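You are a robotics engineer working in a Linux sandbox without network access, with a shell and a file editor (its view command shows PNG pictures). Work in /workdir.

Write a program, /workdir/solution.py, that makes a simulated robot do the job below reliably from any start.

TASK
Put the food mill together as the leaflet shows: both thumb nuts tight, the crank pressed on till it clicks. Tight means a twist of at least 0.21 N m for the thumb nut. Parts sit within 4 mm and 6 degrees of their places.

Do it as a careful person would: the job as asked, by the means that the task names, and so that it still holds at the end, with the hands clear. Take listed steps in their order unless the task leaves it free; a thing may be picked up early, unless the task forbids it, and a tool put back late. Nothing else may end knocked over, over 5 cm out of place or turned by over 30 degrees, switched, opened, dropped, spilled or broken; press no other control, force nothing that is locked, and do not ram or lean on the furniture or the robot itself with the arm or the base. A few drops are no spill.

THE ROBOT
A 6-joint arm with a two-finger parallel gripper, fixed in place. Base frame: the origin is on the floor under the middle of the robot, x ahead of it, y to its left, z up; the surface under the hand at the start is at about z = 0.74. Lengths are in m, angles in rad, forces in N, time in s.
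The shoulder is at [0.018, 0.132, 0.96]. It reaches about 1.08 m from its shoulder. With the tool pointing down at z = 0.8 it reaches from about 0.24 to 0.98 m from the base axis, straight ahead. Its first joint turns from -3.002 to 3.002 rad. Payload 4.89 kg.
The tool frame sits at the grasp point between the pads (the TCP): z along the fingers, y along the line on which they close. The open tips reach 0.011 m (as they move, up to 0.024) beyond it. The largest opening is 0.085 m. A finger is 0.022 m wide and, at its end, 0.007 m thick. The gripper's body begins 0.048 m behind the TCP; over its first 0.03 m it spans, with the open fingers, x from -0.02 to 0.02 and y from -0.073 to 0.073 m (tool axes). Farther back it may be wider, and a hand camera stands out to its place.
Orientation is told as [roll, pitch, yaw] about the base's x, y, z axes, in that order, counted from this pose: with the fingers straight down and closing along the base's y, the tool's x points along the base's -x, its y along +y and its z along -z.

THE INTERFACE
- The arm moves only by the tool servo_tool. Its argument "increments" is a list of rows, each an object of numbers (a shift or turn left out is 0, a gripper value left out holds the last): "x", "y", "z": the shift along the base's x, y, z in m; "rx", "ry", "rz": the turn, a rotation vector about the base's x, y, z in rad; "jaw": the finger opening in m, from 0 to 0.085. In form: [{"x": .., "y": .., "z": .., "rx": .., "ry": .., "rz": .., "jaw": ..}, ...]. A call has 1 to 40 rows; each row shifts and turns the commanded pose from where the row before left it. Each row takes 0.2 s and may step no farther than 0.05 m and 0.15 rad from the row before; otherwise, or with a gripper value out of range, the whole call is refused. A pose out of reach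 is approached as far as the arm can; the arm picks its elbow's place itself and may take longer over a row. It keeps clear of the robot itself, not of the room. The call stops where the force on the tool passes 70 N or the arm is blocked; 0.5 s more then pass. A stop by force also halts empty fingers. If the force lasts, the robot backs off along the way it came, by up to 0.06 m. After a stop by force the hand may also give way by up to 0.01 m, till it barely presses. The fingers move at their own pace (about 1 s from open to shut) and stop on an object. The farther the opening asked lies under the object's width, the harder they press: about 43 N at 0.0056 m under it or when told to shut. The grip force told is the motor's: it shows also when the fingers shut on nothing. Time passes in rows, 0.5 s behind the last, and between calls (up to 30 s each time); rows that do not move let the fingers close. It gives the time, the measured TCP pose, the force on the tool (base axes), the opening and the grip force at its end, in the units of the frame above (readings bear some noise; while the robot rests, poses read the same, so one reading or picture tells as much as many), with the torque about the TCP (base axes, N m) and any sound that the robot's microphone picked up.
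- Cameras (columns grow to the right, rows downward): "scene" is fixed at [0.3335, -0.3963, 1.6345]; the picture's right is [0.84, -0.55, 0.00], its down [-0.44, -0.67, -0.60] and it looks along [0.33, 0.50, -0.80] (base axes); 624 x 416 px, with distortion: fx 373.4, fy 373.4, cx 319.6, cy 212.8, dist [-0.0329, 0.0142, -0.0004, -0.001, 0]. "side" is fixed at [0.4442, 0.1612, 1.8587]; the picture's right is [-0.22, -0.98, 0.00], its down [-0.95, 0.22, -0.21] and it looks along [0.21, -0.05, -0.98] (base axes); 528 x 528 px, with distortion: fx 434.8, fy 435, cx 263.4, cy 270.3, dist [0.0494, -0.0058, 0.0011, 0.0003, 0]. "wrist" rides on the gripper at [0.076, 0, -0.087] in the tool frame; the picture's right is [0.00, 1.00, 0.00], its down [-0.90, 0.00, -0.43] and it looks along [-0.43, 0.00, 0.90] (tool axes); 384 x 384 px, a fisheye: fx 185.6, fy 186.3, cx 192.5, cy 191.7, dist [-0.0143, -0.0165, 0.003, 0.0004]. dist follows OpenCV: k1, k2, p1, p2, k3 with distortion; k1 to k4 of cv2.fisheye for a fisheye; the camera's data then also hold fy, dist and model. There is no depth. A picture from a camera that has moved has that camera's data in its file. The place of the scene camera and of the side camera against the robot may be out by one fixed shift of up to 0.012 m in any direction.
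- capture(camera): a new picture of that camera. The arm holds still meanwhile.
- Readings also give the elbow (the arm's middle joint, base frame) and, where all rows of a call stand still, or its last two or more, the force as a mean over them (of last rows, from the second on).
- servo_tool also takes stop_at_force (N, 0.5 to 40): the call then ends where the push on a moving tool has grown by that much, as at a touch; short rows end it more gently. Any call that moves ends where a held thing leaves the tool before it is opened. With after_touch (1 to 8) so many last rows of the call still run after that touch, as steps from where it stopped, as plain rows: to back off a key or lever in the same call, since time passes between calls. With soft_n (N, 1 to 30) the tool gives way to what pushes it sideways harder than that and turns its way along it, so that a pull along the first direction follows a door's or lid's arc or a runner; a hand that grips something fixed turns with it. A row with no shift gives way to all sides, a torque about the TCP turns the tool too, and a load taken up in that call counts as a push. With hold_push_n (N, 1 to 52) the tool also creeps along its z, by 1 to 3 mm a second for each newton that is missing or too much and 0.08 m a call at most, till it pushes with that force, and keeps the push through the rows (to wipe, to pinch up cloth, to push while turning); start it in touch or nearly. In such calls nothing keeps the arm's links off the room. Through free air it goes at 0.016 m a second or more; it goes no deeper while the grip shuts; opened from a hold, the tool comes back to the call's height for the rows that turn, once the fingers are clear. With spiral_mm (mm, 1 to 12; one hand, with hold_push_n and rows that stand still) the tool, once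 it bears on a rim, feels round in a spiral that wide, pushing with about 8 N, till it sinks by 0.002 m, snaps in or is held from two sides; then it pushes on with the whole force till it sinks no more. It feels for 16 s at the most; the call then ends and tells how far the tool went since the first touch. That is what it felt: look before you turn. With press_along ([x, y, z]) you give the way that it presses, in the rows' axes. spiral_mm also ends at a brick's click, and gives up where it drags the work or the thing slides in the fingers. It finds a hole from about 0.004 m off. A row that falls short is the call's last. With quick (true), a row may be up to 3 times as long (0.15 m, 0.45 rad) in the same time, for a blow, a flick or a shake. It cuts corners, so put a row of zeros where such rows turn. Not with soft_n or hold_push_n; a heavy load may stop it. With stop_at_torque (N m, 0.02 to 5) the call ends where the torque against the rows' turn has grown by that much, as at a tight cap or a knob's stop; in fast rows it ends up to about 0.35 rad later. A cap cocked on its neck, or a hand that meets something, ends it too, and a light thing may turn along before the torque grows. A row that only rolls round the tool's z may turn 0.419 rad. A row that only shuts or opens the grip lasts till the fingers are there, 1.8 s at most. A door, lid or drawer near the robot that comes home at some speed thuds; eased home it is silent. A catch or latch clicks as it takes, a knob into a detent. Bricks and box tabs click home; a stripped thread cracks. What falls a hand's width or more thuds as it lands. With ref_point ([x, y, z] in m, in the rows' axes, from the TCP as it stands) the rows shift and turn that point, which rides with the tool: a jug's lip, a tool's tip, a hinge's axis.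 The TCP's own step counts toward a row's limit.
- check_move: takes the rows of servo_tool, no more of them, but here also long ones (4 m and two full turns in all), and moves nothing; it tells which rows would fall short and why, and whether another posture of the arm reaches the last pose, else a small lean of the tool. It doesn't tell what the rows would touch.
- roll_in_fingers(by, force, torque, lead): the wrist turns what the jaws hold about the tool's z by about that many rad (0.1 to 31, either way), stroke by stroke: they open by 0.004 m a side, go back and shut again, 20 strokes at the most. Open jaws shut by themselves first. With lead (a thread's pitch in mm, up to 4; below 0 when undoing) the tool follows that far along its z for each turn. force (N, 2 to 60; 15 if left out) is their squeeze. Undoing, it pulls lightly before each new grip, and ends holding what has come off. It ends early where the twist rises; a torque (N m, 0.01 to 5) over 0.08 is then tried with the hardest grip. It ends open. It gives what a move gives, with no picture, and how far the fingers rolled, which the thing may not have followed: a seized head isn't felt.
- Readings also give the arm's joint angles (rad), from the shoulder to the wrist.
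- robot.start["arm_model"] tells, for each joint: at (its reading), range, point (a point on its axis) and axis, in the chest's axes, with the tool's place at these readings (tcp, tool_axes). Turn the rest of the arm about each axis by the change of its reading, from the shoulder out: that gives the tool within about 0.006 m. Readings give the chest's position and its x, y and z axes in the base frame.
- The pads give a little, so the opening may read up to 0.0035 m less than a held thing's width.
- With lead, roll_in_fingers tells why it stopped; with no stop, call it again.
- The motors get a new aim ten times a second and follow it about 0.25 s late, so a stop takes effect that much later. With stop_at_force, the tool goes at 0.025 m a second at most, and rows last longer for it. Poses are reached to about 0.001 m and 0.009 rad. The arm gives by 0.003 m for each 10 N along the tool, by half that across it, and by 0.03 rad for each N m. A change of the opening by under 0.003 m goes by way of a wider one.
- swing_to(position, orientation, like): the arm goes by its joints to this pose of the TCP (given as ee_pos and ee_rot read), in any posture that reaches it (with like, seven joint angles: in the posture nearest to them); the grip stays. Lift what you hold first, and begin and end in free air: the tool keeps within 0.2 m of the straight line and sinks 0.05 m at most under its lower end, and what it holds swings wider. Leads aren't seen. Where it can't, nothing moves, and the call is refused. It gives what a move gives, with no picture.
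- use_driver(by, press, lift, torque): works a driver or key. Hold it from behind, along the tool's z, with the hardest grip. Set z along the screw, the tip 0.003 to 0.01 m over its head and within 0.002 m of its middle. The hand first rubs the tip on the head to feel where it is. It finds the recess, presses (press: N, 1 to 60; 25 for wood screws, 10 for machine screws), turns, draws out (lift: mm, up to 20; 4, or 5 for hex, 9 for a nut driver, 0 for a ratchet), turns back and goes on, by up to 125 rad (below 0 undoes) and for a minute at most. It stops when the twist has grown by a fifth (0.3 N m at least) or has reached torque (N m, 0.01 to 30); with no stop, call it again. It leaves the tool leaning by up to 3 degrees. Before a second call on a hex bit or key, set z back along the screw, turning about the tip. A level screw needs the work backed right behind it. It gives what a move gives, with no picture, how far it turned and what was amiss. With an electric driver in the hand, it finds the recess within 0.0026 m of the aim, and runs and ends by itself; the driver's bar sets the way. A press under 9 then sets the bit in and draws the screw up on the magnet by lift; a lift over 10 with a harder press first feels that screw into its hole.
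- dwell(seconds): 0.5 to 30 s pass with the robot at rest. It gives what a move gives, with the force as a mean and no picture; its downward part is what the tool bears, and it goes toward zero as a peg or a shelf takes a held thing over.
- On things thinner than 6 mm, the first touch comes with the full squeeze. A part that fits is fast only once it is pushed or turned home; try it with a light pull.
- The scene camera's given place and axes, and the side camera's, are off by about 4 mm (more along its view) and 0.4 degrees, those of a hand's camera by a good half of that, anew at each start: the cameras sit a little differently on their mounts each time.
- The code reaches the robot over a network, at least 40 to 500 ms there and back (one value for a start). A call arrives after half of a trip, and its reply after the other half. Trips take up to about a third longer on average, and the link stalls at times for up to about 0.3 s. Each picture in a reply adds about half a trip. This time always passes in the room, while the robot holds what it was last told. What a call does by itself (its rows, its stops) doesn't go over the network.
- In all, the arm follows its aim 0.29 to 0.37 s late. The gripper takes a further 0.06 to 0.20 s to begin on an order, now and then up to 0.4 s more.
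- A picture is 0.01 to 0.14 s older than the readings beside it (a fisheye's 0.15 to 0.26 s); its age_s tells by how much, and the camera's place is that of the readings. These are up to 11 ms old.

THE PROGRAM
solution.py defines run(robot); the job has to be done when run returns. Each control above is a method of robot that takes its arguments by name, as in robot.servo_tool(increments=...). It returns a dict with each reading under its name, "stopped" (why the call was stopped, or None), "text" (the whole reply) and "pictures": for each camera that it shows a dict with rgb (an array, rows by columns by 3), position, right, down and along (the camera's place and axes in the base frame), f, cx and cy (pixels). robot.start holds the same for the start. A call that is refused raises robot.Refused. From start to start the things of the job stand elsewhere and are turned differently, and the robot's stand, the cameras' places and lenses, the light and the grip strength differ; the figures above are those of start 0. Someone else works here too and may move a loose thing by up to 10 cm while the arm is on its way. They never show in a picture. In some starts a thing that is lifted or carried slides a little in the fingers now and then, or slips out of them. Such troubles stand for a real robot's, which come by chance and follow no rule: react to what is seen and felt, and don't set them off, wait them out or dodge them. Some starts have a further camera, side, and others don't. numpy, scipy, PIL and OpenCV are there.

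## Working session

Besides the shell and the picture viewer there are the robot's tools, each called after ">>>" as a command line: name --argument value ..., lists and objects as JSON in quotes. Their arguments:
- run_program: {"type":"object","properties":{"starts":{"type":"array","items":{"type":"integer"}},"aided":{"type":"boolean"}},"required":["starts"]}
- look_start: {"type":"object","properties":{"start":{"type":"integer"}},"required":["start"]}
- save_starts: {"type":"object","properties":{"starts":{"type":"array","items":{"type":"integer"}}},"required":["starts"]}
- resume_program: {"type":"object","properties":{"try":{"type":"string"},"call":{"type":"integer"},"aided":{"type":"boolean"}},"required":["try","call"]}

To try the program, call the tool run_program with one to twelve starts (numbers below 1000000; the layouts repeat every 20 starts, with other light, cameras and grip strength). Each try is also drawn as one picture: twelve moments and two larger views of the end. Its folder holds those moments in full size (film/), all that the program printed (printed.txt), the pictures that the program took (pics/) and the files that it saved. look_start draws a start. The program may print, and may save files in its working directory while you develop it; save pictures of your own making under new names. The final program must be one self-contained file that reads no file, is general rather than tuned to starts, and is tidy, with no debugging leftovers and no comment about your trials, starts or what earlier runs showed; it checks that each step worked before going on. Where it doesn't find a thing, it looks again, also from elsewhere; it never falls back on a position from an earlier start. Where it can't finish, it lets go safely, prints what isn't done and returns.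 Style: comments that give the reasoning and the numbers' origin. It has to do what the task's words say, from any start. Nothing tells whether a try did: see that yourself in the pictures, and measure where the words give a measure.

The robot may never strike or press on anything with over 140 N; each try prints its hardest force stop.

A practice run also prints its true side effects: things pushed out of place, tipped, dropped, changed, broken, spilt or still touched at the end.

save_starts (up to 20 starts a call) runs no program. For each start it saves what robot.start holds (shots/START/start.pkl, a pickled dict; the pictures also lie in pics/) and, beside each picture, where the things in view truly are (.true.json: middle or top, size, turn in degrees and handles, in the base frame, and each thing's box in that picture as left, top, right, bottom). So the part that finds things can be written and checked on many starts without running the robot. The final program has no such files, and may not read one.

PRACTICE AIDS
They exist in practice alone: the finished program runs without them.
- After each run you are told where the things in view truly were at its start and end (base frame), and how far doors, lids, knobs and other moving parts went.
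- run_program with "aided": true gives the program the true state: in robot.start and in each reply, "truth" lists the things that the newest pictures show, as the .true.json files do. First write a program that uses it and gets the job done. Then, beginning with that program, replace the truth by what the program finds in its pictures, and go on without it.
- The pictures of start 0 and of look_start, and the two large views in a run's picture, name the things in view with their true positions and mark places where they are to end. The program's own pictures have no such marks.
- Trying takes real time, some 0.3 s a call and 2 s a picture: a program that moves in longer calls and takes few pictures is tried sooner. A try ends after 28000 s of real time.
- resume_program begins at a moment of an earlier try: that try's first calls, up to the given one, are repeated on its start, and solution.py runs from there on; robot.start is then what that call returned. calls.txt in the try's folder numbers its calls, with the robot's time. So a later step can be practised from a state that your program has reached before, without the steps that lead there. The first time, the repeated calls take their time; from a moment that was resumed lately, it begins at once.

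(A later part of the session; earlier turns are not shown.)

View /workdir/v/a.png

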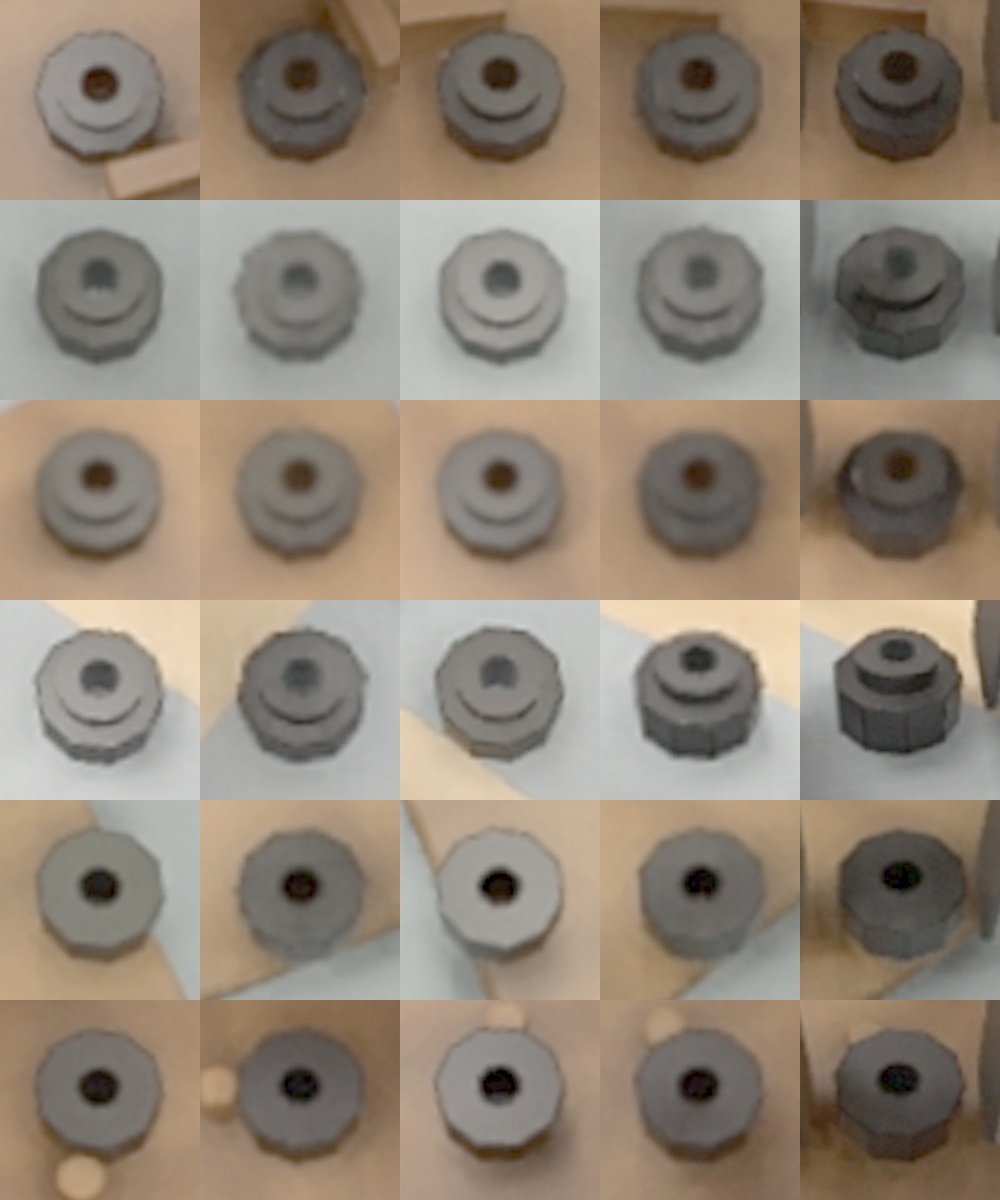

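```bash
cd /workdir && wc -l src/*.py && cat dev/build.sh && cat src/00_head.py src/10_shape.py src/20_parts.py
```

```text
   82 src/00_head.py
  177 src/10_shape.py
  170 src/20_parts.py
  322 src/30_view.py
  169 src/50_arm.py
  150 src/60_bench.py
  198 src/65_eyes.py
  181 src/70_hands.py
  326 src/80_job.py
 1775 total
#!/bin/bash
# build.sh [extra python line]
cd /workdir; (cat src/*.py dev/spy.py; echo "$1") > solution.py; python3 -m py_compile solution.py && echo built
"""Puts the food mill together in the leaflet's order.

Every part has a small solid model. It is found by matching the model's outline
and colours in pictures of the hand camera, gripped, measured again in the
fingers, set in its place by touch, and then checked by sight and by feel.

Poses are 4 x 4 matrices in the base frame. Units are m, rad, N and s, except
in the models, which are drawn in mm.
"""
import itertools

import cv2
import numpy as np
from scipy import ndimage
from scipy.spatial import cKDTree
from scipy.spatial.transform import Rotation

MM = 0.001
DEG = np.pi / 180
X, Y, Z = np.eye(3)


# ---------------------------------------------------------------- geometry

def turn(vector):
    return cv2.Rodrigues(np.asarray(vector, float))[0]


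def turn_vector(rotation):
    return Rotation.from_matrix(rotation).as_rotvec()


def unit(v):
    v = np.asarray(v, float)
    return v / (np.linalg.norm(v, axis=-1, keepdims=True) + 1e-12)


def norm(v):
    return np.linalg.norm(v, axis=-1)


def angle_between(a, b):
    return np.arctan2(norm(np.cross(a, b)), np.dot(a, b))


def swing(a, b):
    """The shortest rotation that takes direction a to direction b."""
    return turn(unit(np.cross(a, b)) * angle_between(a, b))


def pose(position=(0, 0, 0), rotation=np.eye(3)):
    matrix = np.eye(4)
    matrix[:3, :3], matrix[:3, 3] = rotation, position
    return matrix


def spin(vector):
    return pose(rotation=turn(vector))


def inverse(matrix):
    return pose(-matrix[:3, :3].T @ matrix[:3, 3], matrix[:3, :3].T)


def apply(matrix, points):
    return np.asarray(points) @ matrix[:3, :3].T + matrix[:3, 3]


def raised(matrix, height):
    return pose(Z * height) @ matrix


def heading(v):
    return np.arctan2(v[1], v[0])


def tilt_of(matrix):
    return angle_between(matrix[:3, 2], Z)


FINGERS_DOWN = turn(Y * np.pi)


# ------------------------------------------------------------------ models

STEEL, BLACK, RED, CREAM, WOOD, ANY = range(6)
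SKETCH_EDGES, SKETCH_SPOTS = 48, 16


def lathe(profile, paint, sides=32, x=0.0, y=0.0):
    """A turned piece; (radius, height) runs anticlockwise round its section."""
    angles = (np.arange(sides) + 0.5) * 2 * np.pi / sides
    rings = [np.c_[x + r * np.cos(angles), y + r * np.sin(angles), np.full(sides, z)]
             for r, z in profile]
    return np.array(rings), paint


def cylinder(radius, low, high, paint, **where):
    return lathe([(0, low), (radius, low), (radius, high), (0, high)], paint, **where)


def hole(radius, low, high, paint, x):
    """The two edges of a drilled hole; the plate round it stays solid."""
    lip = radius + 0.01
    return lathe([(lip, high), (radius, high), (radius, low), (lip, low)], paint, 16, x)


def block(xs, ys, zs, paint):
    corners = np.array([(xs[0], ys[0]), (xs[1], ys[0]), (xs[1], ys[1]), (xs[0], ys[1])], float)
    middle = np.tile(corners.mean(0), (4, 1))
    layers = [(middle, zs[0]), (corners, zs[0]), (corners, zs[1]), (middle, zs[1])]
    return np.array([np.c_[ring, np.full(4, z)] for ring, z in layers]), paint


def spread(weights, count):
    """Picks count items evenly by weight; gives their indices and the fraction into each."""
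    total = np.cumsum(weights)
    marks = (np.arange(count) + 0.5) / count * total[-1]
    index = np.searchsorted(total, marks)
    return index, 1 - (total[index] - marks) / weights[index]


class Shape:
    """A solid of pieces, each a stack of closed rings, that tells how it looks from a point."""

    def __init__(self, pieces):
        self.pieces = pieces
        quads, paints, edges, sides = [], [], [], []
        for rings, paint in pieces:
            ring = rings * MM
            ahead = np.roll(ring, -1, 1)
            quad = np.stack([ring[:-1], ahead[:-1], ahead[1:], ring[1:]], 2)
            face = len(paints) + np.arange(quad.shape[0] * quad.shape[1]).reshape(quad.shape[:2])
            quads.append(quad.reshape(-1, 4, 3))
            paints += [paint] * face.size
            edges += [np.stack([ring[1:-1], ahead[1:-1]], 2), np.stack([ring[:-1], ring[1:]], 2)]
            sides += [np.stack([face[:-1], face[1:]], 2), np.stack([np.roll(face, 1, 1), face], 2)]
        quads = np.concatenate(quads)
        self.edges = np.concatenate([e.reshape(-1, 2, 3) for e in edges])
        self.sides = np.concatenate([s.reshape(-1, 2) for s in sides])
        self.middles = quads.mean(1)
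        self.normals = unit(np.cross(quads[:, 2] - quads[:, 0], quads[:, 3] - quads[:, 1]))
        self.sharp = self.normals[self.sides].prod(1).sum(1) < np.cos(55 * DEG)

        triangles = np.concatenate([quads[:, [0, 1, 2]], quads[:, [0, 2, 3]]])
        area = norm(np.cross(triangles[:, 1] - triangles[:, 0], triangles[:, 2] - triangles[:, 0])) / 2
        self.triangles = triangles[area > 3e-8]
        # About one point to each 3 mm square: fine enough for clearances of a few mm.
        index, _ = spread(area, int(np.clip(area.sum() / (3 * MM) ** 2, 400, 9000)))
        shares = np.random.default_rng(0).dirichlet(np.ones(3), len(index))
        self.skin = np.einsum('nk,nkd->nd', shares, triangles[index])
        self.skin_normals = self.normals[index % len(quads)]
        self.skin_paints = np.array(paints)[index % len(quads)]

        self.corners = np.unique(quads.reshape(-1, 3).round(5), axis=0)
        self.centre = (self.corners.min(0) + self.corners.max(0)) / 2
        self.radius = norm(self.corners - self.centre).max()
        self.sketches = {}

    def unhidden(self, points, eye):
        """Which points no face covers. A face must be 0.8 mm nearer, so that none hides its own edge."""
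        a, b, c = np.moveaxis(self.triangles - eye, 1, 0)
        duals = np.stack([np.cross(b, c), np.cross(c, a), np.cross(a, b)])
        volume = (a * duals[0]).sum(1)
        front = volume < -1e-13
        duals = (duals[:, front] / volume[front, None]).astype(np.float32)
        rays = (points - eye - 0.8 * MM * unit(points - eye)).astype(np.float32)
        u, v, w = duals @ rays.T
        return ~((np.minimum(np.minimum(u, v), w) > -1e-4) & (u + v + w > 1)).any(0)

    def outline(self, eye, count):
        """Points and directions on the silhouette and the sharp edges that show from eye."""
        facing = (((eye - self.middles) * self.normals).sum(1) > 0)[self.sides]
        edges = self.edges[(facing[:, 0] != facing[:, 1]) | (self.sharp & facing.any(1))]
        along = edges[:, 1] - edges[:, 0]
        rays = edges.mean(1) - eye
        index, share = spread(norm(np.cross(along, rays)) / norm(rays) ** 2, count)
        points = edges[index, 0] + share[:, None] * along[index]
        shown = self.unhidden(points, eye)
        return points[shown], unit(along[index[shown]])

    def surface(self, eye, count):
        """Points that show from eye, with their paints."""
        frontal = (unit(eye - self.skin) * self.skin_normals).sum(1)
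        index, _ = spread(np.maximum(frontal - 0.2, 0), count)
        index = index[self.unhidden(self.skin[index], eye)]
        return self.skin[index], self.skin_paints[index]

    def sketch(self, direction):
        """A coarse look from a direction of whole numbers: rows of point, edge direction, paint."""
        if direction not in self.sketches:
            eye = self.centre + max(0.27, 2 * self.radius) * unit(np.add(direction, (0.01, 0.02, 0.03)))
            points, along = self.outline(eye, 2 * SKETCH_EDGES)
            spots, paints = self.surface(eye, 2 * SKETCH_SPOTS)
            edges = np.c_[points, along, np.zeros(len(points))]
            spots = np.c_[spots, np.zeros_like(spots), paints]
            self.sketches[direction] = np.vstack([edges[spread(np.ones(len(edges)), SKETCH_EDGES)[0]],
                                                  spots[spread(np.ones(len(spots)), SKETCH_SPOTS)[0]]])
        return self.sketches[direction]


def joined(placed):
    """One shape out of (shape, pose) pairs."""
    return Shape([(apply(at, rings * MM) / MM, paint)
                  for shape, at in placed for rings, paint in shape.pieces])


def tip_reach(opening):
    """How far the finger tips lie beyond the TCP.

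    They swing on links 57.5 mm long, which gives the stated 11 mm open and 24 mm shut.
    """
    return np.sqrt(0.0575 ** 2 - (opening / 2 - 0.0057) ** 2) - 0.033


def hand_boxes(opening):
    """The hand as boxes (low and high corner, tool frame): the two pads come first."""
    half, tip = opening / 2, tip_reach(opening)
    finger = np.array([
        [(-0.011, half, tip - 0.038), (0.011, half + 0.0075, tip)],                  # pad
        [(-0.008, half + 0.007, tip - 0.04), (0.008, half + 0.0135, tip - 0.005)],   # its backing
        [(-0.019, half + 0.002, tip - 0.06), (0.019, half + 0.018, tip - 0.038)],    # knuckle
        [(-0.014, half + 0.012, tip - 0.075), (0.014, half + 0.034, tip - 0.043)],   # outer link
        [(-0.02, half / 2 + 0.002, -0.08), (0.02, half / 2 + 0.022, tip - 0.055)],   # inner link
        [(-0.014, 0.02, -0.095), (0.014, 0.062 + 0.26 * half, tip - 0.07)]])         # drive link
    body = np.array([
        [(-0.021, -0.04, -0.09), (0.021, 0.04, -0.063)],      # palm
        [(-0.041, -0.041, -0.3), (0.041, 0.041, -0.09)],      # flange and wrist
        [(-0.063, -0.017, -0.135), (-0.03, 0.017, -0.088)],   # box opposite the camera
        [(0.03, -0.017, -0.135), (0.1, 0.017, -0.079)]])      # camera and its bracket
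    pairs = np.stack([finger, np.sort(finger * (1, -1, 1), axis=1)], 1).reshape(-1, 2, 3)
    return np.concatenate([pairs, body])


class PadEdges:
    """The edges of the pads' dark facings, 1 mm thick, that the hand camera sees (tool frame)."""

    def __init__(self, opening):
        corners = np.array([(-11, 0, -25), (-11, 0, 0), (-11, 0, 0), (11, 0, 0), (11, 1, 0), (11, 1, -30)]) * MM
        corners += (0, opening / 2 + 0.2 * MM, tip_reach(opening) - 0.7 * MM)
        self.edges = np.vstack([corners, corners * (1, -1, 1)]).reshape(-1, 2, 3)

    def outline(self, _eye, count):
        along = self.edges[:, 1] - self.edges[:, 0]
        index, share = spread(norm(along), count)
        return self.edges[index, 0] + (0.1 + 0.8 * share[:, None]) * along[index], unit(along[index])


def box_corners(boxes):
    picks = np.array(list(itertools.product((0, 1), repeat=3)))
    return boxes[:, picks, np.arange(3)]


def room_round(hand, opening, points):
    """The least gap between the hand and the points; below 0 if one is inside it."""
    boxes, local = hand_boxes(opening), apply(inverse(hand), points)
    local = local[norm(local + Z * 0.13) < 0.2]
    return np.maximum(boxes[:, :1] - local, local - boxes[:, 1:]).max(-1).min(initial=1)


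# The sizes are measured on close pictures of the parts. Rounded edges are drawn
# sharp, half a millimetre inside, which is where they show. Each origin is the
# middle of the part's underside.
POST_X, STUD_TOP, RING_TOP, BOSS_TOP, SHAFT_TOP, EAR_HEIGHT, HUB_TOP = 90, 166, 17.5, 18, 99, 61, 22.8


def stand_pieces():
    pieces = [block((-114.5, 114.5), (-74.6, 74.6), (2, 13), RED),
              lathe([(42.4, 14), (42.4, RING_TOP), (38.5, RING_TOP), (38.5, 14), (38.49, 14)], RED, 48)]
    for x in (-POST_X, POST_X):
        pieces += [lathe([(13.6, 13), (8.9, 26), (8.9, 130), (0, 130)], RED, 24, x),
                   lathe([(3.9, 130), (3.9, 164.5), (2.4, STUD_TOP), (0, STUD_TOP)], STEEL, 16, x)]
    return pieces


def bowl_pieces():
    return [lathe([(0, 0), (34.1, 0), (36.5, 7.5), (43.3, 12), (50.6, 17.7), (55.3, 24.2), (58.3, 36),
                   (60.5, 47), (62.4, 50.4), (58.4, 51.7), (56.5, 46), (54.6, 36), (52, 25),
                   (41, 14), (30, 8), (0, 8)], CREAM, 40)]


def hopper_pieces():
    pieces = [lathe([(40.1, 3), (40.1, 0), (49.7, 0), (49.7, 11.3), (66.6, 64.8), (66.4, 65.4), (65.8, 65.8),
                     (65.1, 65.8), (64.3, 65.4), (63.9, 64.8), (47.5, 11.3), (47.5, 3.9), (40.1, 3.9), (40.1, 3)],
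                    ANY, 48)]
    for side in (-1, 1):
        pieces += [block(sorted((side * 66, side * 104.5)), (-13.6, 13.6), (EAR_HEIGHT, 65.2), STEEL),
                   hole(5.2, EAR_HEIGHT, 65.2, STEEL, side * POST_X)]
    return pieces


def disc_pieces():
    return [cylinder(44.5, 0, 2.8, STEEL, sides=48),
            lathe([(10.01, 2.8), (10, 2.8), (10, BOSS_TOP), (4.5, BOSS_TOP), (4.5, 2.8)], BLACK, 24)]


def rotor_pieces():
    pieces = [lathe([(0, 0), (4, 0), (4, 13), (11.8, 13), (11.8, 26), (5, 26), (5, 97.2),
                     (3.4, SHAFT_TOP), (0, SHAFT_TOP)], STEEL, 24)]
    for start in (0, 180):
        # A blade climbs 22.8 mm over 150 degrees; its end rings shrink to a point to close it.
        shares = np.r_[0, np.linspace(0, 1, 6), 1]
        rings = np.array([[turn(Z * (start + 150 * s) * DEG) @ (r, 0, 0.8 + 22.8 * s + h)
                           for r, h in ((12, 0), (12, 1.5), (41.1, 1.5), (41.1, 0))] for s in shares])
        rings[0], rings[-1] = rings[0].mean(0), rings[-1].mean(0)
        pieces.append((rings, STEEL))
    return pieces


def bar_pieces():
    return [block((-104.6, 104.6), (-13.6, 13.6), (0.5, 9.7), RED), hole(6.1, 0.5, 9.7, RED, 0),
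            hole(5, 0.5, 9.7, RED, -POST_X), hole(5, 0.5, 9.7, RED, POST_X)]


def nut_pieces():
    """Drawn round: its ten flats depart from that by under half a millimetre."""
    return [lathe([(4.6, 5), (13.8, 5), (13.8, 17), (4.6, 17), (4.6, 5)], BLACK),
            lathe([(4.6, 5), (4.6, 0), (9.3, 0), (9.3, 5)], BLACK)]


def crank_pieces():
    return [lathe([(5.5, 15), (5.5, 0), (10.9, 0), (10.9, HUB_TOP), (0, HUB_TOP)], STEEL, 24),
            block((8, 65.4), (-6.3, 6.3), (17, 20.9), STEEL),
            lathe([(7.2, 20.9), (11.9, 45), (10.7, 51.5), (8.7, 55.4), (0, 55.8)], WOOD, 24, 58)]


def leaflet_pieces():
    """A card 420 mm wide that leans back by 28 degrees, to a height of 265 mm."""
    rings, paint = block((0, 1.5), (-210, 210), (0, 300), CREAM)
    return [(rings @ turn(Y * 28 * DEG).T, paint)]


def peg_pieces():
    """The pegs and rests for the small parts, as they stand on their board."""
    return [lathe([(10.5, 10), (10.5, 28), (4.5, 28), (4.5, 10)], WOOD, 16, 20, 75),
            cylinder(5, 10, 22, WOOD, sides=16, x=45, y=-20), block((30, 60), (-82, -74), (10, 28), WOOD),
            block((100, 150), (-64, -56), (10, 24), WOOD), block((100, 150), (56, 64), (10, 24), WOOD)]


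def dish_pieces():
    """A saucer, drawn out to 90 by 290 mm."""
    rings, paint = lathe([(0, 0), (22, 0), (30, 14.5), (27.5, 16), (20, 4), (0.1, 4), (0, 4)], CREAM, 24)
    return [(rings + np.sign(rings) * (15, 115, 0), paint)]


class Grasp:
    """A way to hold a part: where the finger tips end (mm), where they point and along what they close."""

    def __init__(self, tips, pointing, closing, width, play, cost=0.0):
        self.width, self.opening, self.cost = width * MM, (width + 2 * play) * MM, cost
        self.tips = np.multiply(tips, MM)
        self.hand = pose(self.tips - pointing * tip_reach(self.width),
                         np.column_stack([np.cross(closing, pointing), closing, pointing]))


def rim_grasps(radius, height, slope, width, bearings):
    """One finger inside a flaring wall and one outside, both along the wall."""
    return [Grasp(turn(Z * bearing * DEG) @ (radius, 0, height), -frame[:, 2], side * frame[:, 0], width, 11)
            for bearing in bearings for side in (-1, 1)
            for frame in [turn(Z * bearing * DEG) @ turn(Y * slope * DEG)]]


def pinch_grasps(middle, depth, width, bearings, leans, play=8, cost=0.0):
    """Across an upright piece, the tips depth beyond its middle; the hand may lean about the closing line."""
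    grasps = []
    for bearing, lean in itertools.product(bearings, leans):
        closing = turn(Z * bearing * DEG) @ X
        pointing = turn(closing * lean * DEG) @ -Z
        # A leaning finger, 22 mm wide, is drawn back so that its corner goes no lower.
        short = min(11 * abs(np.sin(lean * DEG)), max(depth - 3, 0))
        grasps.append(Grasp(middle + pointing * (depth - short), pointing, closing, width, play, cost + abs(lean) / 15))
    return grasps


def lying(*poses):
    """Rotations of a part from (lean, bearing of its low side, number of headings)."""
    return np.array([turn(Z * 2 * np.pi * k / count) @ turn(turn(Z * bearing * DEG) @ Y * lean * DEG)
                     for lean, bearing, count in poses for k in range(count)])


class Kind:
    """A kind of part: its model, how it may lie (usual, or fallen over) and how to hold it.

    rest is the lean (degrees) at which it stands on a flat table.
    """

    def __init__(self, name, pieces, usual, fallen=(), grasps=(), rest=0):
        self.name, self.shape, self.grasps, self.rest = name, Shape(pieces), grasps, rest
        self.usual, self.anyhow = lying(*usual), lying(*usual, *fallen)

    def odds(self, at):
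        """A part is taken to have fallen over only where that matches clearly better."""
        return 1.0 if abs(np.arccos(self.usual[:, 2, 2]) - tilt_of(at)).min() < 15 * DEG else 0.85


LEANS = (0, -15, 15, -30, 30, -45, 45, -60, 60, -90, 90, -120, 120, -150, 150)
STAND = Kind('stand', stand_pieces(), [(0, 0, 45)])
LEAFLET = Kind('leaflet', leaflet_pieces(), [(0, 0, 144)])
PLANK = Kind('board', [block((-164.5, 164.5), (-139.5, 139.5), (0, 10), WOOD)], [(0, 0, 144)])
DISH = Kind('dish', dish_pieces(), [(0, 0, 45)])
PEGS = Shape(peg_pieces())
BOWL = Kind('bowl', bowl_pieces(), [(0, 0, 1), (8, 0, 8), (15, 0, 16)], [(30, 0, 24)],
            rim_grasps(55.5, 32, 12, 5.5, range(0, 360, 20)))
HOPPER = Kind('hopper', hopper_pieces(), [(0, 0, 45), (10, 0, 48), (10, 90, 48)],
              [(lean, b, 48) for lean in (25, 72) for b in (30, 90, 150)],
              # With an ear right under the camera, both ears' holes can be seen.
              [grasp for grasp in rim_grasps(58.3, 42, 17.5, 3.7, [ear + b for ear in (0, 180) for b in (-45, -35, 35, 45)])
               if grasp.hand[0, 0] * grasp.tips[0] > 0])
DISC = Kind('sieve disc', disc_pieces(), [(0, 0, 1), (10, 0, 8), (22, 0, 16)], [(156, 0, 24)],
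            pinch_grasps((0, 0, 11.5), 6, 20, range(0, 360, 20), LEANS[:5]))
ROTOR = Kind('rotor', rotor_pieces(), [(0, 0, 23), (13, 60, 24), (13, 90, 24), (13, 120, 24)],
             [(lean, b, 36) for lean in (35, 112) for b in range(0, 180, 30)],
             pinch_grasps((0, 0, 80), 16, 10, range(0, 360, 20), LEANS[:9], 11))
BAR = Kind('bridge bar', bar_pieces(), [(0, 0, 45)], [(90, 90, 45), (8, 0, 72)],
           pinch_grasps((0, 0, 5), 8, 28, (-90, 90), LEANS[:5])
           + pinch_grasps((0, 0, 5), 3, 28, (-90, 90), (0,), cost=1))
NUT = Kind('thumb nut', nut_pieces(), [(0, 0, 1), (20, 0, 8), (47, 0, 16), (90, 0, 24)], [(135, 0, 16), (180, 0, 1)],
           pinch_grasps((0, 0, 11), 7, 27, range(0, 360, 30), LEANS, 6)
           + pinch_grasps((0, 0, 11), 0, 27, range(0, 360, 30), LEANS[:3], 6, cost=2.5))
CRANK = Kind('crank', crank_pieces(), [(3, 0, 48), (16, 0, 48), (27, 0, 48), (81, 88, 48), (81, -88, 48)],
             [(lean, b, 24) for lean in (45, 75, 105, 135, 165) for b in range(0, 360, 45)],
             pinch_grasps((0, 0, 13), 9, 22, (-90, 90), LEANS[:7], 7)
             + pinch_grasps((0, 0, 13), 0, 22, (-90, 90), LEANS[:5], 7, cost=2)
             + pinch_grasps((26, 0, 19), 6, 12.6, (-90, 90), LEANS[:7], 7, cost=2.5)
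             + pinch_grasps((58, 0, 44), 7, 24, range(0, 360, 20), LEANS, 7, cost=3.5)
             # Across the flat of its arm, it can be taken out of a tight spot while it lies on its side.
             + [Grasp((28, 2.5 * side, 19), turn(Z * lean * DEG) @ Y * side, Z * flip, 4, 7)
                for side, flip, lean in itertools.product((-1, 1), (-1, 1), LEANS[:3])], rest=16)
```

```bash
cd /workdir && cat src/30_view.py src/50_arm.py
```

```text
# ------------------------------------------------------------------ seeing

def sample(image, pixels, method=cv2.INTER_LINEAR):
    """The image's values at an n x m x 2 array of pixel positions."""
    return cv2.remap(image, np.ascontiguousarray(pixels, np.float32), None, method)


class View:
    """One picture with its camera. mount is the camera's true pose in its stated frame."""

    def __init__(self, picture, mount=None, hand=None, opening=None):
        self.picture, self.rgb, self.hand, self.opening = picture, picture['rgb'], hand, opening
        axes = np.column_stack([picture[k] for k in ('right', 'down', 'along')])
        self.stated = pose(picture['position'], Rotation.from_matrix(axes).as_matrix())
        self.mount = np.eye(4) if mount is None else mount
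        self.focal = np.array([picture['f'], picture.get('fy', picture['f'])])
        self.middle = np.array([picture['cx'], picture['cy']])
        self.dist = np.array(picture.get('dist', np.zeros(5)), float)
        self.fisheye = picture.get('model') == 'fisheye'

        self.usable = np.zeros(self.rgb.shape[:2], np.uint8)
        self.usable[3:-3, 3:-3] = 1
        if self.fisheye:
            rows, columns = np.indices(self.usable.shape)
            self.usable[np.hypot(columns - self.middle[0], rows - self.middle[1]) > self.middle.min() - 7] = 0
        if hand is not None:
            for corners in box_corners(hand_boxes(opening)[:-3]):
                self.cover(apply(hand, corners))
        # Lenses blur light, not pixel values, so edges are placed in linear light (power 2.2).
        # Their strength is judged in tones (power 0.7), so that edges on black parts count too.
        self.exposure = np.median(self.rgb[self.usable > 0].max(1))
        relative = np.float32((self.rgb + 4.0) / self.exposure)
        self.light_slopes, self.slopes = ([cv2.Scharr(image, -1, *order, scale=1 / 32) for order in ((1, 0), (0, 1))]
                                          for image in (relative ** 2.2, 100 * relative ** 0.7))
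        self.chart = None
        self.load, self.screens = [], []   # (shape, pose) of what the hand holds and of other things in the way

    @property
    def frame(self):
        return self.stated @ self.mount

    @property
    def eye(self):
        return self.frame[:3, 3]

    def project(self, points):
        x, y, z = np.moveaxis(apply(inverse(self.frame), points), -1, 0)
        k = self.dist
        if self.fisheye:
            r = np.hypot(x, y) + 1e-12
            t = np.arctan2(r, z)
            s = np.minimum(t * t, 2.0)
            gain = t * (1 + s * (k[0] + s * (k[1] + s * (k[2] + s * k[3])))) / r
            flat = [x * gain, y * gain]
        else:
            x, y = x / np.maximum(z, 1e-3), y / np.maximum(z, 1e-3)
            s = np.minimum(x * x + y * y, 2.0)
            gain = 1 + s * (k[0] + s * (k[1] + s * k[4]))
            flat = [x * gain + 2 * k[2] * x * y + k[3] * (s + 2 * x * x),
                    y * gain + 2 * k[3] * x * y + k[2] * (s + 2 * y * y)]
        return np.stack(flat, -1) * self.focal + self.middle

    def project_with_slope(self, points):
        """Pixels (n x 2) and how they move per metre along the base's axes (n x 3 x 2)."""
        pixels = self.project(points[:, None] + 1e-4 * np.eye(4, 3))
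        return pixels[:, 3], (pixels[:, :3] - pixels[:, 3:]) / 1e-4

    def shows(self, pixels):
        columns, rows = np.moveaxis(np.round(pixels).astype(int), -1, 0)
        height, width = self.usable.shape
        return self.usable[rows.clip(0, height - 1), columns.clip(0, width - 1)] > 0

    def unscreened(self, shape, points):
        """Which points of a shape are not behind another thing."""
        shown = np.ones(len(points), bool)
        for other, at in self.load + self.screens:
            if other is not shape:
                shown &= other.unhidden(apply(inverse(at), points), apply(inverse(at), self.eye))
        return shown

    def cover(self, points):
        """Rules out the pixels behind a convex thing, with 2 pixels to spare."""
        hull = cv2.convexHull(np.round(self.project(points)).astype(np.int32))
        cv2.fillConvexPoly(self.usable, hull, 0)
        cv2.polylines(self.usable, [hull], True, 0, 3)
        self.chart = None

    def paints(self, rgb):
        """How well colours suit each paint, from 0 to 1 along a last axis.

        The limits are log ratios, wide enough for the cameras' colour casts: wood
        has a red-to-blue ratio of 0.5 to 0.8 and steel one under 0.3, red paint
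        a red-to-green ratio over 0.5, and black is half as bright as the room.
        """
        def ramp(values, none, full):
            return np.clip((values - none) / (full - none), 0, 1)

        red, green, blue = np.moveaxis(np.log((rgb.astype(np.float32) + 4) / np.float32(self.exposure)), -1, 0)
        warmth, redness, light = red - blue, red - green, np.maximum(np.maximum(red, green), blue)
        grey = ramp(warmth, 0.55, 0.33) * ramp(redness, -0.2, -0.08)
        return np.stack([grey,
                         ramp(light, -0.15, -0.5) * ramp(abs(redness), 0.4, 0.22),
                         ramp(redness, 0.38, 0.55),
                         grey * ramp(light, -0.45, -0.05),
                         ramp(warmth, 0.35, 0.55) * ramp(redness, 0.6, 0.45),
                         ramp(redness, 0.6, 0.45) * ramp(redness, -0.25, -0.1)], -1)

    def charts(self):
        """Pictures, one under the other, of the nearness to an edge in 8 directions and of the paints."""
        if self.chart is None:
            strongest = np.hypot(*self.slopes).argmax(2)[..., None]
            dx, dy = (np.take_along_axis(s, strongest, 2)[..., 0] for s in self.slopes)
            edge = cv2.Canny(np.int16(dx * 50), np.int16(dy * 50), 45 * EDGE_GRAIN, 80 * EDGE_GRAIN, L2gradient=True)
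            edge, direction = (edge > 0) & (self.usable > 0), np.arctan2(dx, -dy)
            layers = []
            for k in range(8):
                alike = edge & (abs(np.sin(direction - k * np.pi / 8)) < np.sin(22 * DEG))
                layers.append(np.exp(-0.5 * (cv2.distanceTransform(np.uint8(~alike), cv2.DIST_L2, 3).clip(0, 20) / 2) ** 2))
            layers = np.concatenate([layers, np.moveaxis(self.paints(self.rgb), -1, 0)])
            layers[:, self.usable == 0] = UNSEEN
            self.chart = np.uint8(255 * np.vstack(layers))
        return self.chart

    def match_edges(self, shape, at, count, reach):
        """Pairs the model's outline with the picture's edges within about reach pixels.

        Gives for each outline point its place, the pixels it moves across the edge
        per metre, the way to the edge in pixels, and the edge's clearness (0 to 1).
        """
        points, along = shape.outline(apply(inverse(at), self.eye), count)
        points, along = apply(at, points), along @ at[:3, :3].T
        pixels, slope = self.project_with_slope(points)
        shown = self.shows(pixels) & self.unscreened(shape, points)
        points, along, pixels, slope = points[shown], along[shown], pixels[shown], slope[shown]
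        if not len(points):
            return points, points, np.zeros(0), np.zeros(0)
        tangent = unit(np.einsum('nk,nkd->nd', along, slope))
        normal = tangent[:, ::-1] * (1, -1)
        steps = np.arange(-np.ceil(2.2 * reach) - 1, np.ceil(2.2 * reach) + 1.1, 0.5)
        line = pixels[:, None] + steps[:, None] * normal[:, None]
        light, tone = (np.stack([sample(s, line, cv2.INTER_CUBIC) for s in slopes], -1)
                       for slopes in (self.light_slopes, self.slopes))
        rise, across, lengthwise = (norm(np.einsum('nscd,nd->nsc', slopes, way))
                                    for slopes, way in ((light, normal), (tone, normal), (tone, tangent)))
        before, here, after = rise[:, :-2], rise[:, 1:-1], rise[:, 2:]
        peak = (here > before) & (here >= after) & self.shows(line[:, 1:-1])
        offset = steps[1:-1] + 0.25 * (after - before) / np.maximum(2 * here - before - after, 1e-9) * peak
        strength = np.maximum(across - 1.5 * lengthwise, 0)[:, 1:-1]
        clear = peak * strength ** 2 / (strength ** 2 + EDGE_GRAIN ** 2)
        best = (clear * strength ** 0.25 * np.exp(-0.5 * (offset / reach) ** 2)).argmax(1)
        each = np.arange(len(best))
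        return points, np.einsum('nkd,nd->nk', slope, normal), offset[each, best], clear[each, best]


# Tone steps per pixel below this are mostly the camera's grain or the wood's figure.
EDGE_GRAIN = 1.5
# A hidden point counts about as much as a chance match.
UNSEEN = 0.4
# How far a fit may leave its guess before that costs as much as a pixel: shifts, then turns.
FREE = np.r_[[0.01] * 3, [0.3] * 3]
LEVEL = np.r_[0.01, 0.01, 0.01, 1e-5, 1e-5, 0.3]
SLIDING = np.r_[0.01, 0.01, 1e-5, 1e-5, 1e-5, 0.3]
# Between the pads a part can slide along the tool's x and z, and pivot about its y.
PINCHED = np.r_[1.5 * MM, 0.3 * MM, 1 * MM, 0.02, 0.1, 0.03]


def nudged(at, about, step):
    return pose(about + step[:3]) @ spin(step[3:6]) @ pose(-about) @ at


def robust_step(matches, reach, prior, gone):
    """A least-squares step from (rows, misses, weights) triples; far misses count ever less."""
    rows, misses, weights = (np.concatenate(column) for column in zip(*matches))
    step = np.zeros(len(prior))
    for scale in reach * np.array([1, 0.7, 0.5, 0.5]):
        weighted = rows.T * (weights / (1 + ((misses - rows @ step) / scale) ** 2))
        step = np.linalg.solve(weighted @ rows + prior, weighted @ misses - prior @ gone)
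    return step


def fit(shape, at, views, reaches=(4, 3, 2, 1.5, 1, 1), slack=FREE, count=260, pivot=None):
    """Moves a model till its outline lies on the edges of all views.

    slack weighs the shift and turn from the guess, in the frame pivot (else at the
    model's centre, in its axes).
    """
    guess = at
    pivot = guess @ pose(shape.centre) if pivot is None else pivot
    axes = np.kron(np.eye(2), pivot[:3, :3].T) / slack[:, None]
    for reach in reaches:
        about = apply(at @ inverse(guess), pivot[:3, 3])
        matches = [(np.c_[slope, np.cross(points - about, slope)], miss, clear)
                   for points, slope, miss, clear in (view.match_edges(shape, at, count, reach) for view in views)]
        gone = np.r_[about - pivot[:3, 3], turn_vector(at[:3, :3] @ guess[:3, :3].T)]
        at = nudged(at, about, robust_step(matches, reach, axes.T @ axes, gone))
    return at


def fit_mount(shape, at, views):
    """Corrects the common mount of hand views in place, and gives the pose of a level model in them.

    The model, seen from far apart, tells how the camera is turned. The open pads,
    which stand out in the mean of all pictures, tell where it sits.
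    """
    first, mount = views[0], views[0].mount
    mean = np.mean([view.rgb ** 2.2 for view in views], 0) ** (1 / 2.2)
    fingers = View(dict(first.picture, rgb=mean), mount)
    # The model stays level; the mount is said to be off by some 2.5 mm and 0.25 degrees.
    prior = np.diag(np.r_[LEVEL, np.repeat([2.5 * MM, 0.25 * DEG], 3)] ** -2.0)
    for reach in (4, 3, 2, 2, 1.5, 1, 1, 1):
        matches = []
        for view in views + [fingers]:
            seen = (PadEdges(first.opening), first.hand) if view is fingers else (shape, at)
            points, slope, miss, clear = view.match_edges(*seen, 500, reach)
            rows = np.c_[slope, np.cross(points - at[:3, 3], slope)] * (view is not fingers)
            axes = view.frame[:3, :3]
            matches.append((np.c_[rows, -slope @ axes, -np.cross(points - view.eye, slope) @ axes], miss, clear))
        step = robust_step(matches, reach, prior, np.r_[np.zeros(6), mount[:3, 3], turn_vector(mount[:3, :3])])
        at = nudged(at, at[:3, 3], step)
        mount[:] = mount @ pose(step[6:9], turn(step[9:]))
    return at


def edge_agreement(shape, at, views, count=260):
    """The share of the outline that lies on an edge of the pictures, to about a pixel."""
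    hits = [clear * np.exp(-0.5 * miss ** 2)
            for _, _, miss, clear in (view.match_edges(shape, at, count, 1) for view in views)]
    hits = np.concatenate(hits + [[UNSEEN]])
    missing = max(0, 0.2 * count * len(views) - len(hits))
    return (hits.sum() + UNSEEN * missing) / (len(hits) + missing)


def paint_agreement(shape, at, views):
    """How well the pictures' colours suit the model's paints, from 0 to 1."""
    marks = [[UNSEEN]]
    for view in views:
        points, paints = shape.surface(apply(inverse(at), view.eye), 60)
        points = apply(at, points)
        pixels = view.project(points)
        if len(pixels):
            suits = view.paints(sample(view.rgb, pixels[None])[0])[np.arange(len(paints)), paints]
            marks.append(suits[view.shows(pixels) & view.unscreened(shape, points)])
    return np.concatenate(marks).mean()


def agreement(shape, at, views):
    return edge_agreement(shape, at, views) * paint_agreement(shape, at, views)


def nearest_views(views, point, count):
    """The views that show a point largest."""
    showing = [view for view in views if view.shows(view.project(point))]
    return sorted(showing, key=lambda view: norm(view.eye - point) / view.focal[0])[:count]


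def scan(shape, rotations, centres, shifts, views):
    """Rough scores of a model for each rotation (with its centre) at each small shift."""
    edges = paints = 0
    shifts = np.c_[np.ones(len(shifts)), shifts].T.astype(np.float32)
    for view in views:
        # Directions of view are rounded to some 11 degrees, so that few sketches are needed.
        directions = np.round(5 * np.einsum('aij,ai->aj', rotations, unit(view.eye - centres))).astype(int)
        sketch = np.array([shape.sketch(tuple(d)) for d in directions.tolist()])
        points = (sketch[..., :3] - shape.centre) @ rotations.transpose(0, 2, 1) + centres[:, None]
        along = (sketch[..., 3:6] @ rotations.transpose(0, 2, 1)).reshape(-1, 3)
        pixels, slope = view.project_with_slope(points.reshape(-1, 3))
        du, dv = np.einsum('nk,nkd->dn', along, slope)
        layer = (np.round(np.arctan2(dv, du) / (np.pi / 8)) % 8).reshape(len(sketch), -1)
        layer[:, SKETCH_EDGES:] = 8 + sketch[:, SKETCH_EDGES:, 6]
        u, v = (np.c_[pixels[:, k], slope[..., k]].astype(np.float32) @ shifts for k in (0, 1))
        height = view.rgb.shape[0]
        v = v.clip(0, height - 1) + np.float32(height * layer.reshape(-1, 1))
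        marks = cv2.remap(view.charts(), u, v, cv2.INTER_NEAREST, borderMode=cv2.BORDER_REPLICATE)
        marks = marks.reshape(len(sketch), -1, shifts.shape[1])
        edges = edges + marks[:, :SKETCH_EDGES].sum(1, dtype=np.uint16) / SKETCH_EDGES
        paints = paints + marks[:, SKETCH_EDGES:].sum(1, dtype=np.uint16) / SKETCH_SPOTS
    return edges * paints / (255 * len(views)) ** 2


TILE = 0.06


def lattice(half, step, heights=(0.0,)):
    """Points a step apart on a level square about the origin."""
    line = np.arange(-half + step / 2, half, step)
    return np.array(list(itertools.product(line, line, heights)))


def search(shape, rotations, tiles, views, tries=40, slack=FREE):
    """Finds a model that rests, in one of the rotations, on one of the tiles.

    All places are scored roughly, and the most promising are fitted.
    Gives (agreement, pose) pairs, the best first.
    """
    shifts = lattice(TILE / 2, 5 * MM)
    heights = -((shape.corners - shape.centre) @ rotations[:, 2].T).min(0)
    # Each tile gives a lead for each attitude, or for each 24 of its headings.
    attitudes = np.split(np.arange(len(rotations)), 1 + np.flatnonzero(norm(np.diff(rotations[:, 2], axis=0)) > 1e-6))
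    batches = [same[first:first + 24] for same in attitudes for first in range(0, len(same), 24)]
    leads = []
    for tile in tiles:
        near = nearest_views(views, tile + Z * heights[0], 3)
        for batch in batches if near else []:
            centres = tile + heights[batch, None] * Z
            scores = scan(shape, rotations[batch], centres, shifts, near)
            k, shift = np.unravel_index(scores.argmax(), scores.shape)
            # A place that few views show matches by chance more easily.
            leads.append((scores[k, shift] * (0.7 + 0.1 * len(near)),
                          pose(centres[k] + shifts[shift], rotations[batch][k]) @ pose(-shape.centre)))
    leads.sort(key=lambda lead: -lead[0])
    # Each better lead close by takes 3 percent off, so that one cluttered spot can't use up all tries.
    centres = np.array([apply(at, shape.centre) for _, at in leads[:15 * tries]])
    promise = [leads[k][0] * 0.97 ** (norm(centres[:k] - centre) < TILE).sum() for k, centre in enumerate(centres)]
    found = []
    for k in np.argsort(promise)[::-1][:tries]:
        near = nearest_views(views, centres[k], 4)
        if near:
            at = fit(shape, leads[k][1], near, (3, 3, 2, 2, 1.5, 1, 1), slack, 160)
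            found.append((agreement(shape, at, near) * min(1, 0.6 + 0.2 * len(near)), at))
    return sorted(found, key=lambda lead: -lead[0])


# ------------------------------------------------------------------ moving

class Setback(Exception):
    """A step did not work out as it was tried."""


ROW_KEYS = ('x', 'y', 'z', 'rx', 'ry', 'rz')
OPEN = 0.085
# Rows of standing still before a picture: the arm follows late, and the picture is up to 0.26 s old.
REST = 2


def between(a, b, share):
    rotation = turn(share * turn_vector(b[:3, :3] @ a[:3, :3].T)) @ a[:3, :3]
    return pose(a[:3, 3] + share * (b[:3, 3] - a[:3, 3]), rotation)


def gap(a, b):
    """The distance and the angle between two poses."""
    return norm(b[:3, 3] - a[:3, 3]), norm(turn_vector(b[:3, :3] @ a[:3, :3].T))


def straight(a, b, step=0.04):
    """The poses of a straight move, one to a row (whose limits are 0.05 m and 0.15 rad)."""
    distance, angle = gap(a, b)
    count = int(max(1, np.ceil(distance / step), np.ceil(angle / min(0.14, 14 * step))))
    return [between(a, b, (k + 1) / count) for k in range(count)]


class Arm:
    """Keeps the commanded pose (aim) beside the measured one (pose), and knows the arm's reach."""

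    def __init__(self, robot):
        self.robot = robot
        start, model = robot.start, robot.start['arm_model']
        chest = pose(start['chest position'], np.transpose(start['chest axes']))
        self.joints = [k for k, axis in enumerate(model['axis']) if norm(axis) > 0.5]
        self.axes = unit(np.array(model['axis'])[self.joints]) @ chest[:3, :3].T
        self.points = apply(chest, np.array(model['point'])[self.joints])
        self.zero = np.array(model['at'])[self.joints]
        self.limits = np.array(model['range'])[self.joints]
        self.tool = chest @ pose(model['tcp'], Rotation.from_matrix(np.transpose(model['tool_axes'])).as_matrix())
        self.base = self.points[0] * (1, 1, 0)
        self.mount = np.eye(4)
        self.sounds = ''
        self.read(start)
        self.reset_aim()

    def reset_aim(self):
        self.aim, self.readings = self.pose, 1

    def read(self, reply):
        self.pose = pose(reply['ee_pos'], Rotation.from_euler('xyz', reply['ee_rot']).as_matrix() @ FINGERS_DOWN)
        self.angles = np.array(reply['joint angles'])[self.joints]
        self.force, self.torque = np.array(reply.get('mean force', reply['wrist_force'])), np.array(reply['ft_torque'])
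        self.opening = reply['grip_width']
        self.sounds += ''.join(line for line in reply['text'].splitlines() if line.startswith('heard'))
        return reply

    def forward(self, angles):
        """The tool's pose at these joint angles, and the joints' axes and points."""
        frame, axes, points = np.eye(4), [], []
        for axis, point, angle in zip(self.axes, self.points, angles - self.zero):
            axes.append(frame[:3, :3] @ axis)
            points.append(apply(frame, point))
            rotation = turn(axis * angle)
            frame = frame @ pose(point - rotation @ point, rotation)
        return frame @ self.tool, np.array(axes), np.array(points)

    def solve(self, target):
        """The joint angles (elbow up) that reach a pose well inside the joints' ranges, or None."""
        angles = self.zero.copy()
        angles[0] += heading(target[:3, 3] - self.base) - heading(self.tool[:3, 3] - self.base)
        for _ in range(25):
            # The last joint only rolls the tool, so the first five are solved for its place and axis.
            tool, axes, points = self.forward(angles)
            miss = np.r_[target[:3, 3] - tool[:3, 3], 0.3 * (target[:3, 2] - tool[:3, 2])]
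            if norm(miss) < 3e-4:
                break
            slope = np.c_[np.cross(axes, tool[:3, 3] - points), 0.3 * np.cross(axes, tool[:3, 2])][:5]
            step = np.linalg.solve(slope @ slope.T + 1e-5 * np.eye(5), slope @ miss)
            angles[:5] += step / max(1, abs(step).max() / 0.4)
        else:
            return None
        roll = angles[5] + heading(tool[:3, :3].T @ target[:3, 0])
        angles[5] = (roll + np.pi) % (2 * np.pi) - np.pi
        # A nearly straight elbow or wrist moves the tool poorly in one direction.
        spare = np.array([0.05, 0.05, 0.2, 0.05, 0.05, 0.06])
        inside = (angles > self.limits[:, 0] + spare) & (angles < self.limits[:, 1] - spare)
        return angles if inside.all() and abs(np.sin(angles[4])) > 0.3 else None

    def outward(self, position):
        return unit((position - self.base) * (1, 1, 0))

    def upright(self, position, yaw=0.0):
        """Fingers straight down; at a yaw of 0 the camera is on the robot's side."""
        return pose(position, turn(Z * (heading(self.outward(position)) + yaw)) @ FINGERS_DOWN)

    def sweep(self, target):
        """Poses from the aim to the target, on which the tool rolls the way round that the last joint allows."""
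        start, last = self.aim, self.solve(target)
        lean = turn_vector(swing(start[:3, 2], target[:3, 2]))
        roll = heading((turn(lean) @ start[:3, :3]).T @ target[:3, 0])
        if last is not None:
            change = last - self.angles
            roll += 2 * np.pi * np.round((change[5] - change[0] - roll) / (2 * np.pi))
        shift = target[:3, 3] - start[:3, 3]
        count = int(max(2, np.ceil(norm(shift) / 0.035), np.ceil(np.hypot(norm(lean), roll) / 0.135)))
        return [pose(start[:3, 3] + s * shift, turn(s * lean) @ start[:3, :3] @ turn(Z * s * roll))
                for s in np.linspace(0, 1, count + 1)]

    def follow(self, poses, jaw=None, rest=0, **options):
        """Runs through the poses, then stands for rest rows. Tells whether it got to the end."""
        rows = []
        for target in poses:
            # Rounded here, so that the aim kept is the very one that the robot adds up.
            step = np.r_[target[:3, 3] - self.aim[:3, 3],
                         turn_vector(target[:3, :3] @ self.aim[:3, :3].T)].round(4)
            self.aim = pose(self.aim[:3, 3] + step[:3], turn(step[3:]) @ self.aim[:3, :3])
            rows.append(dict(zip(ROW_KEYS, step.tolist())))
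        rows += [{'z': 0.0} for _ in range(rest)]
        if jaw is not None:
            rows[0]['jaw'] = float(np.clip(jaw, 0, OPEN))
        for first in range(0, len(rows), 40):
            reply = self.read(self.robot.servo_tool(increments=rows[first:first + 40], **options))
            if reply['stopped'] or 'short' in reply['text']:
                self.reset_aim()
                return False
        if poses and rest and norm(self.force[:2]) < 1.5 and abs(self.force[2]) < 3.5:
            # In free air the tool ends anywhere within a millimetre of the true aim, so the readings are averaged.
            self.readings = min(self.readings + 1, 3)
            self.aim = between(self.aim, self.pose, 1 / self.readings)
        return True

    def move(self, target, step=0.04, **options):
        return self.follow(straight(self.aim, target, step), **options)

    def feel(self, target, force, step=0.01):
        """Goes straight to a pose, unless the push grows by force first. Tells whether it got there."""
        start, readings = self.aim, self.readings
        if self.move(target, step, rest=REST, stop_at_force=force):
            return True
        way = target[:3, 3] - start[:3, 3]
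        self.aim = between(start, target, np.clip((self.pose - start)[:3, 3] @ way / (way @ way + 1e-12), 0, 1))
        self.readings = readings
        self.follow([], rest=REST)
        return False

    def grip(self, opening):
        self.follow([], jaw=opening, rest=REST)

    def roll(self, angle, **options):
        """Screws what is between the fingers. Tells whether they rolled all the way."""
        reply = self.read(self.robot.roll_in_fingers(by=angle, **options))
        self.reset_aim()
        return not reply['stopped']

    def twist(self, angle):
        """Rolls the downward tool a little, and gives the torque against that.

        The hand yields by a third of what a side force bends the arm, so that it follows the thing's own axis.
        """
        self.move(pose(0.05 * MM * self.force * (1, 1, 0)) @ self.aim @ spin(Z * angle))
        return self.torque[2]

    def look(self, camera='wrist'):
        picture = self.robot.capture(camera=camera)['pictures'][camera]
        return View(picture, self.mount, self.pose, self.opening) if camera == 'wrist' else View(picture)
```

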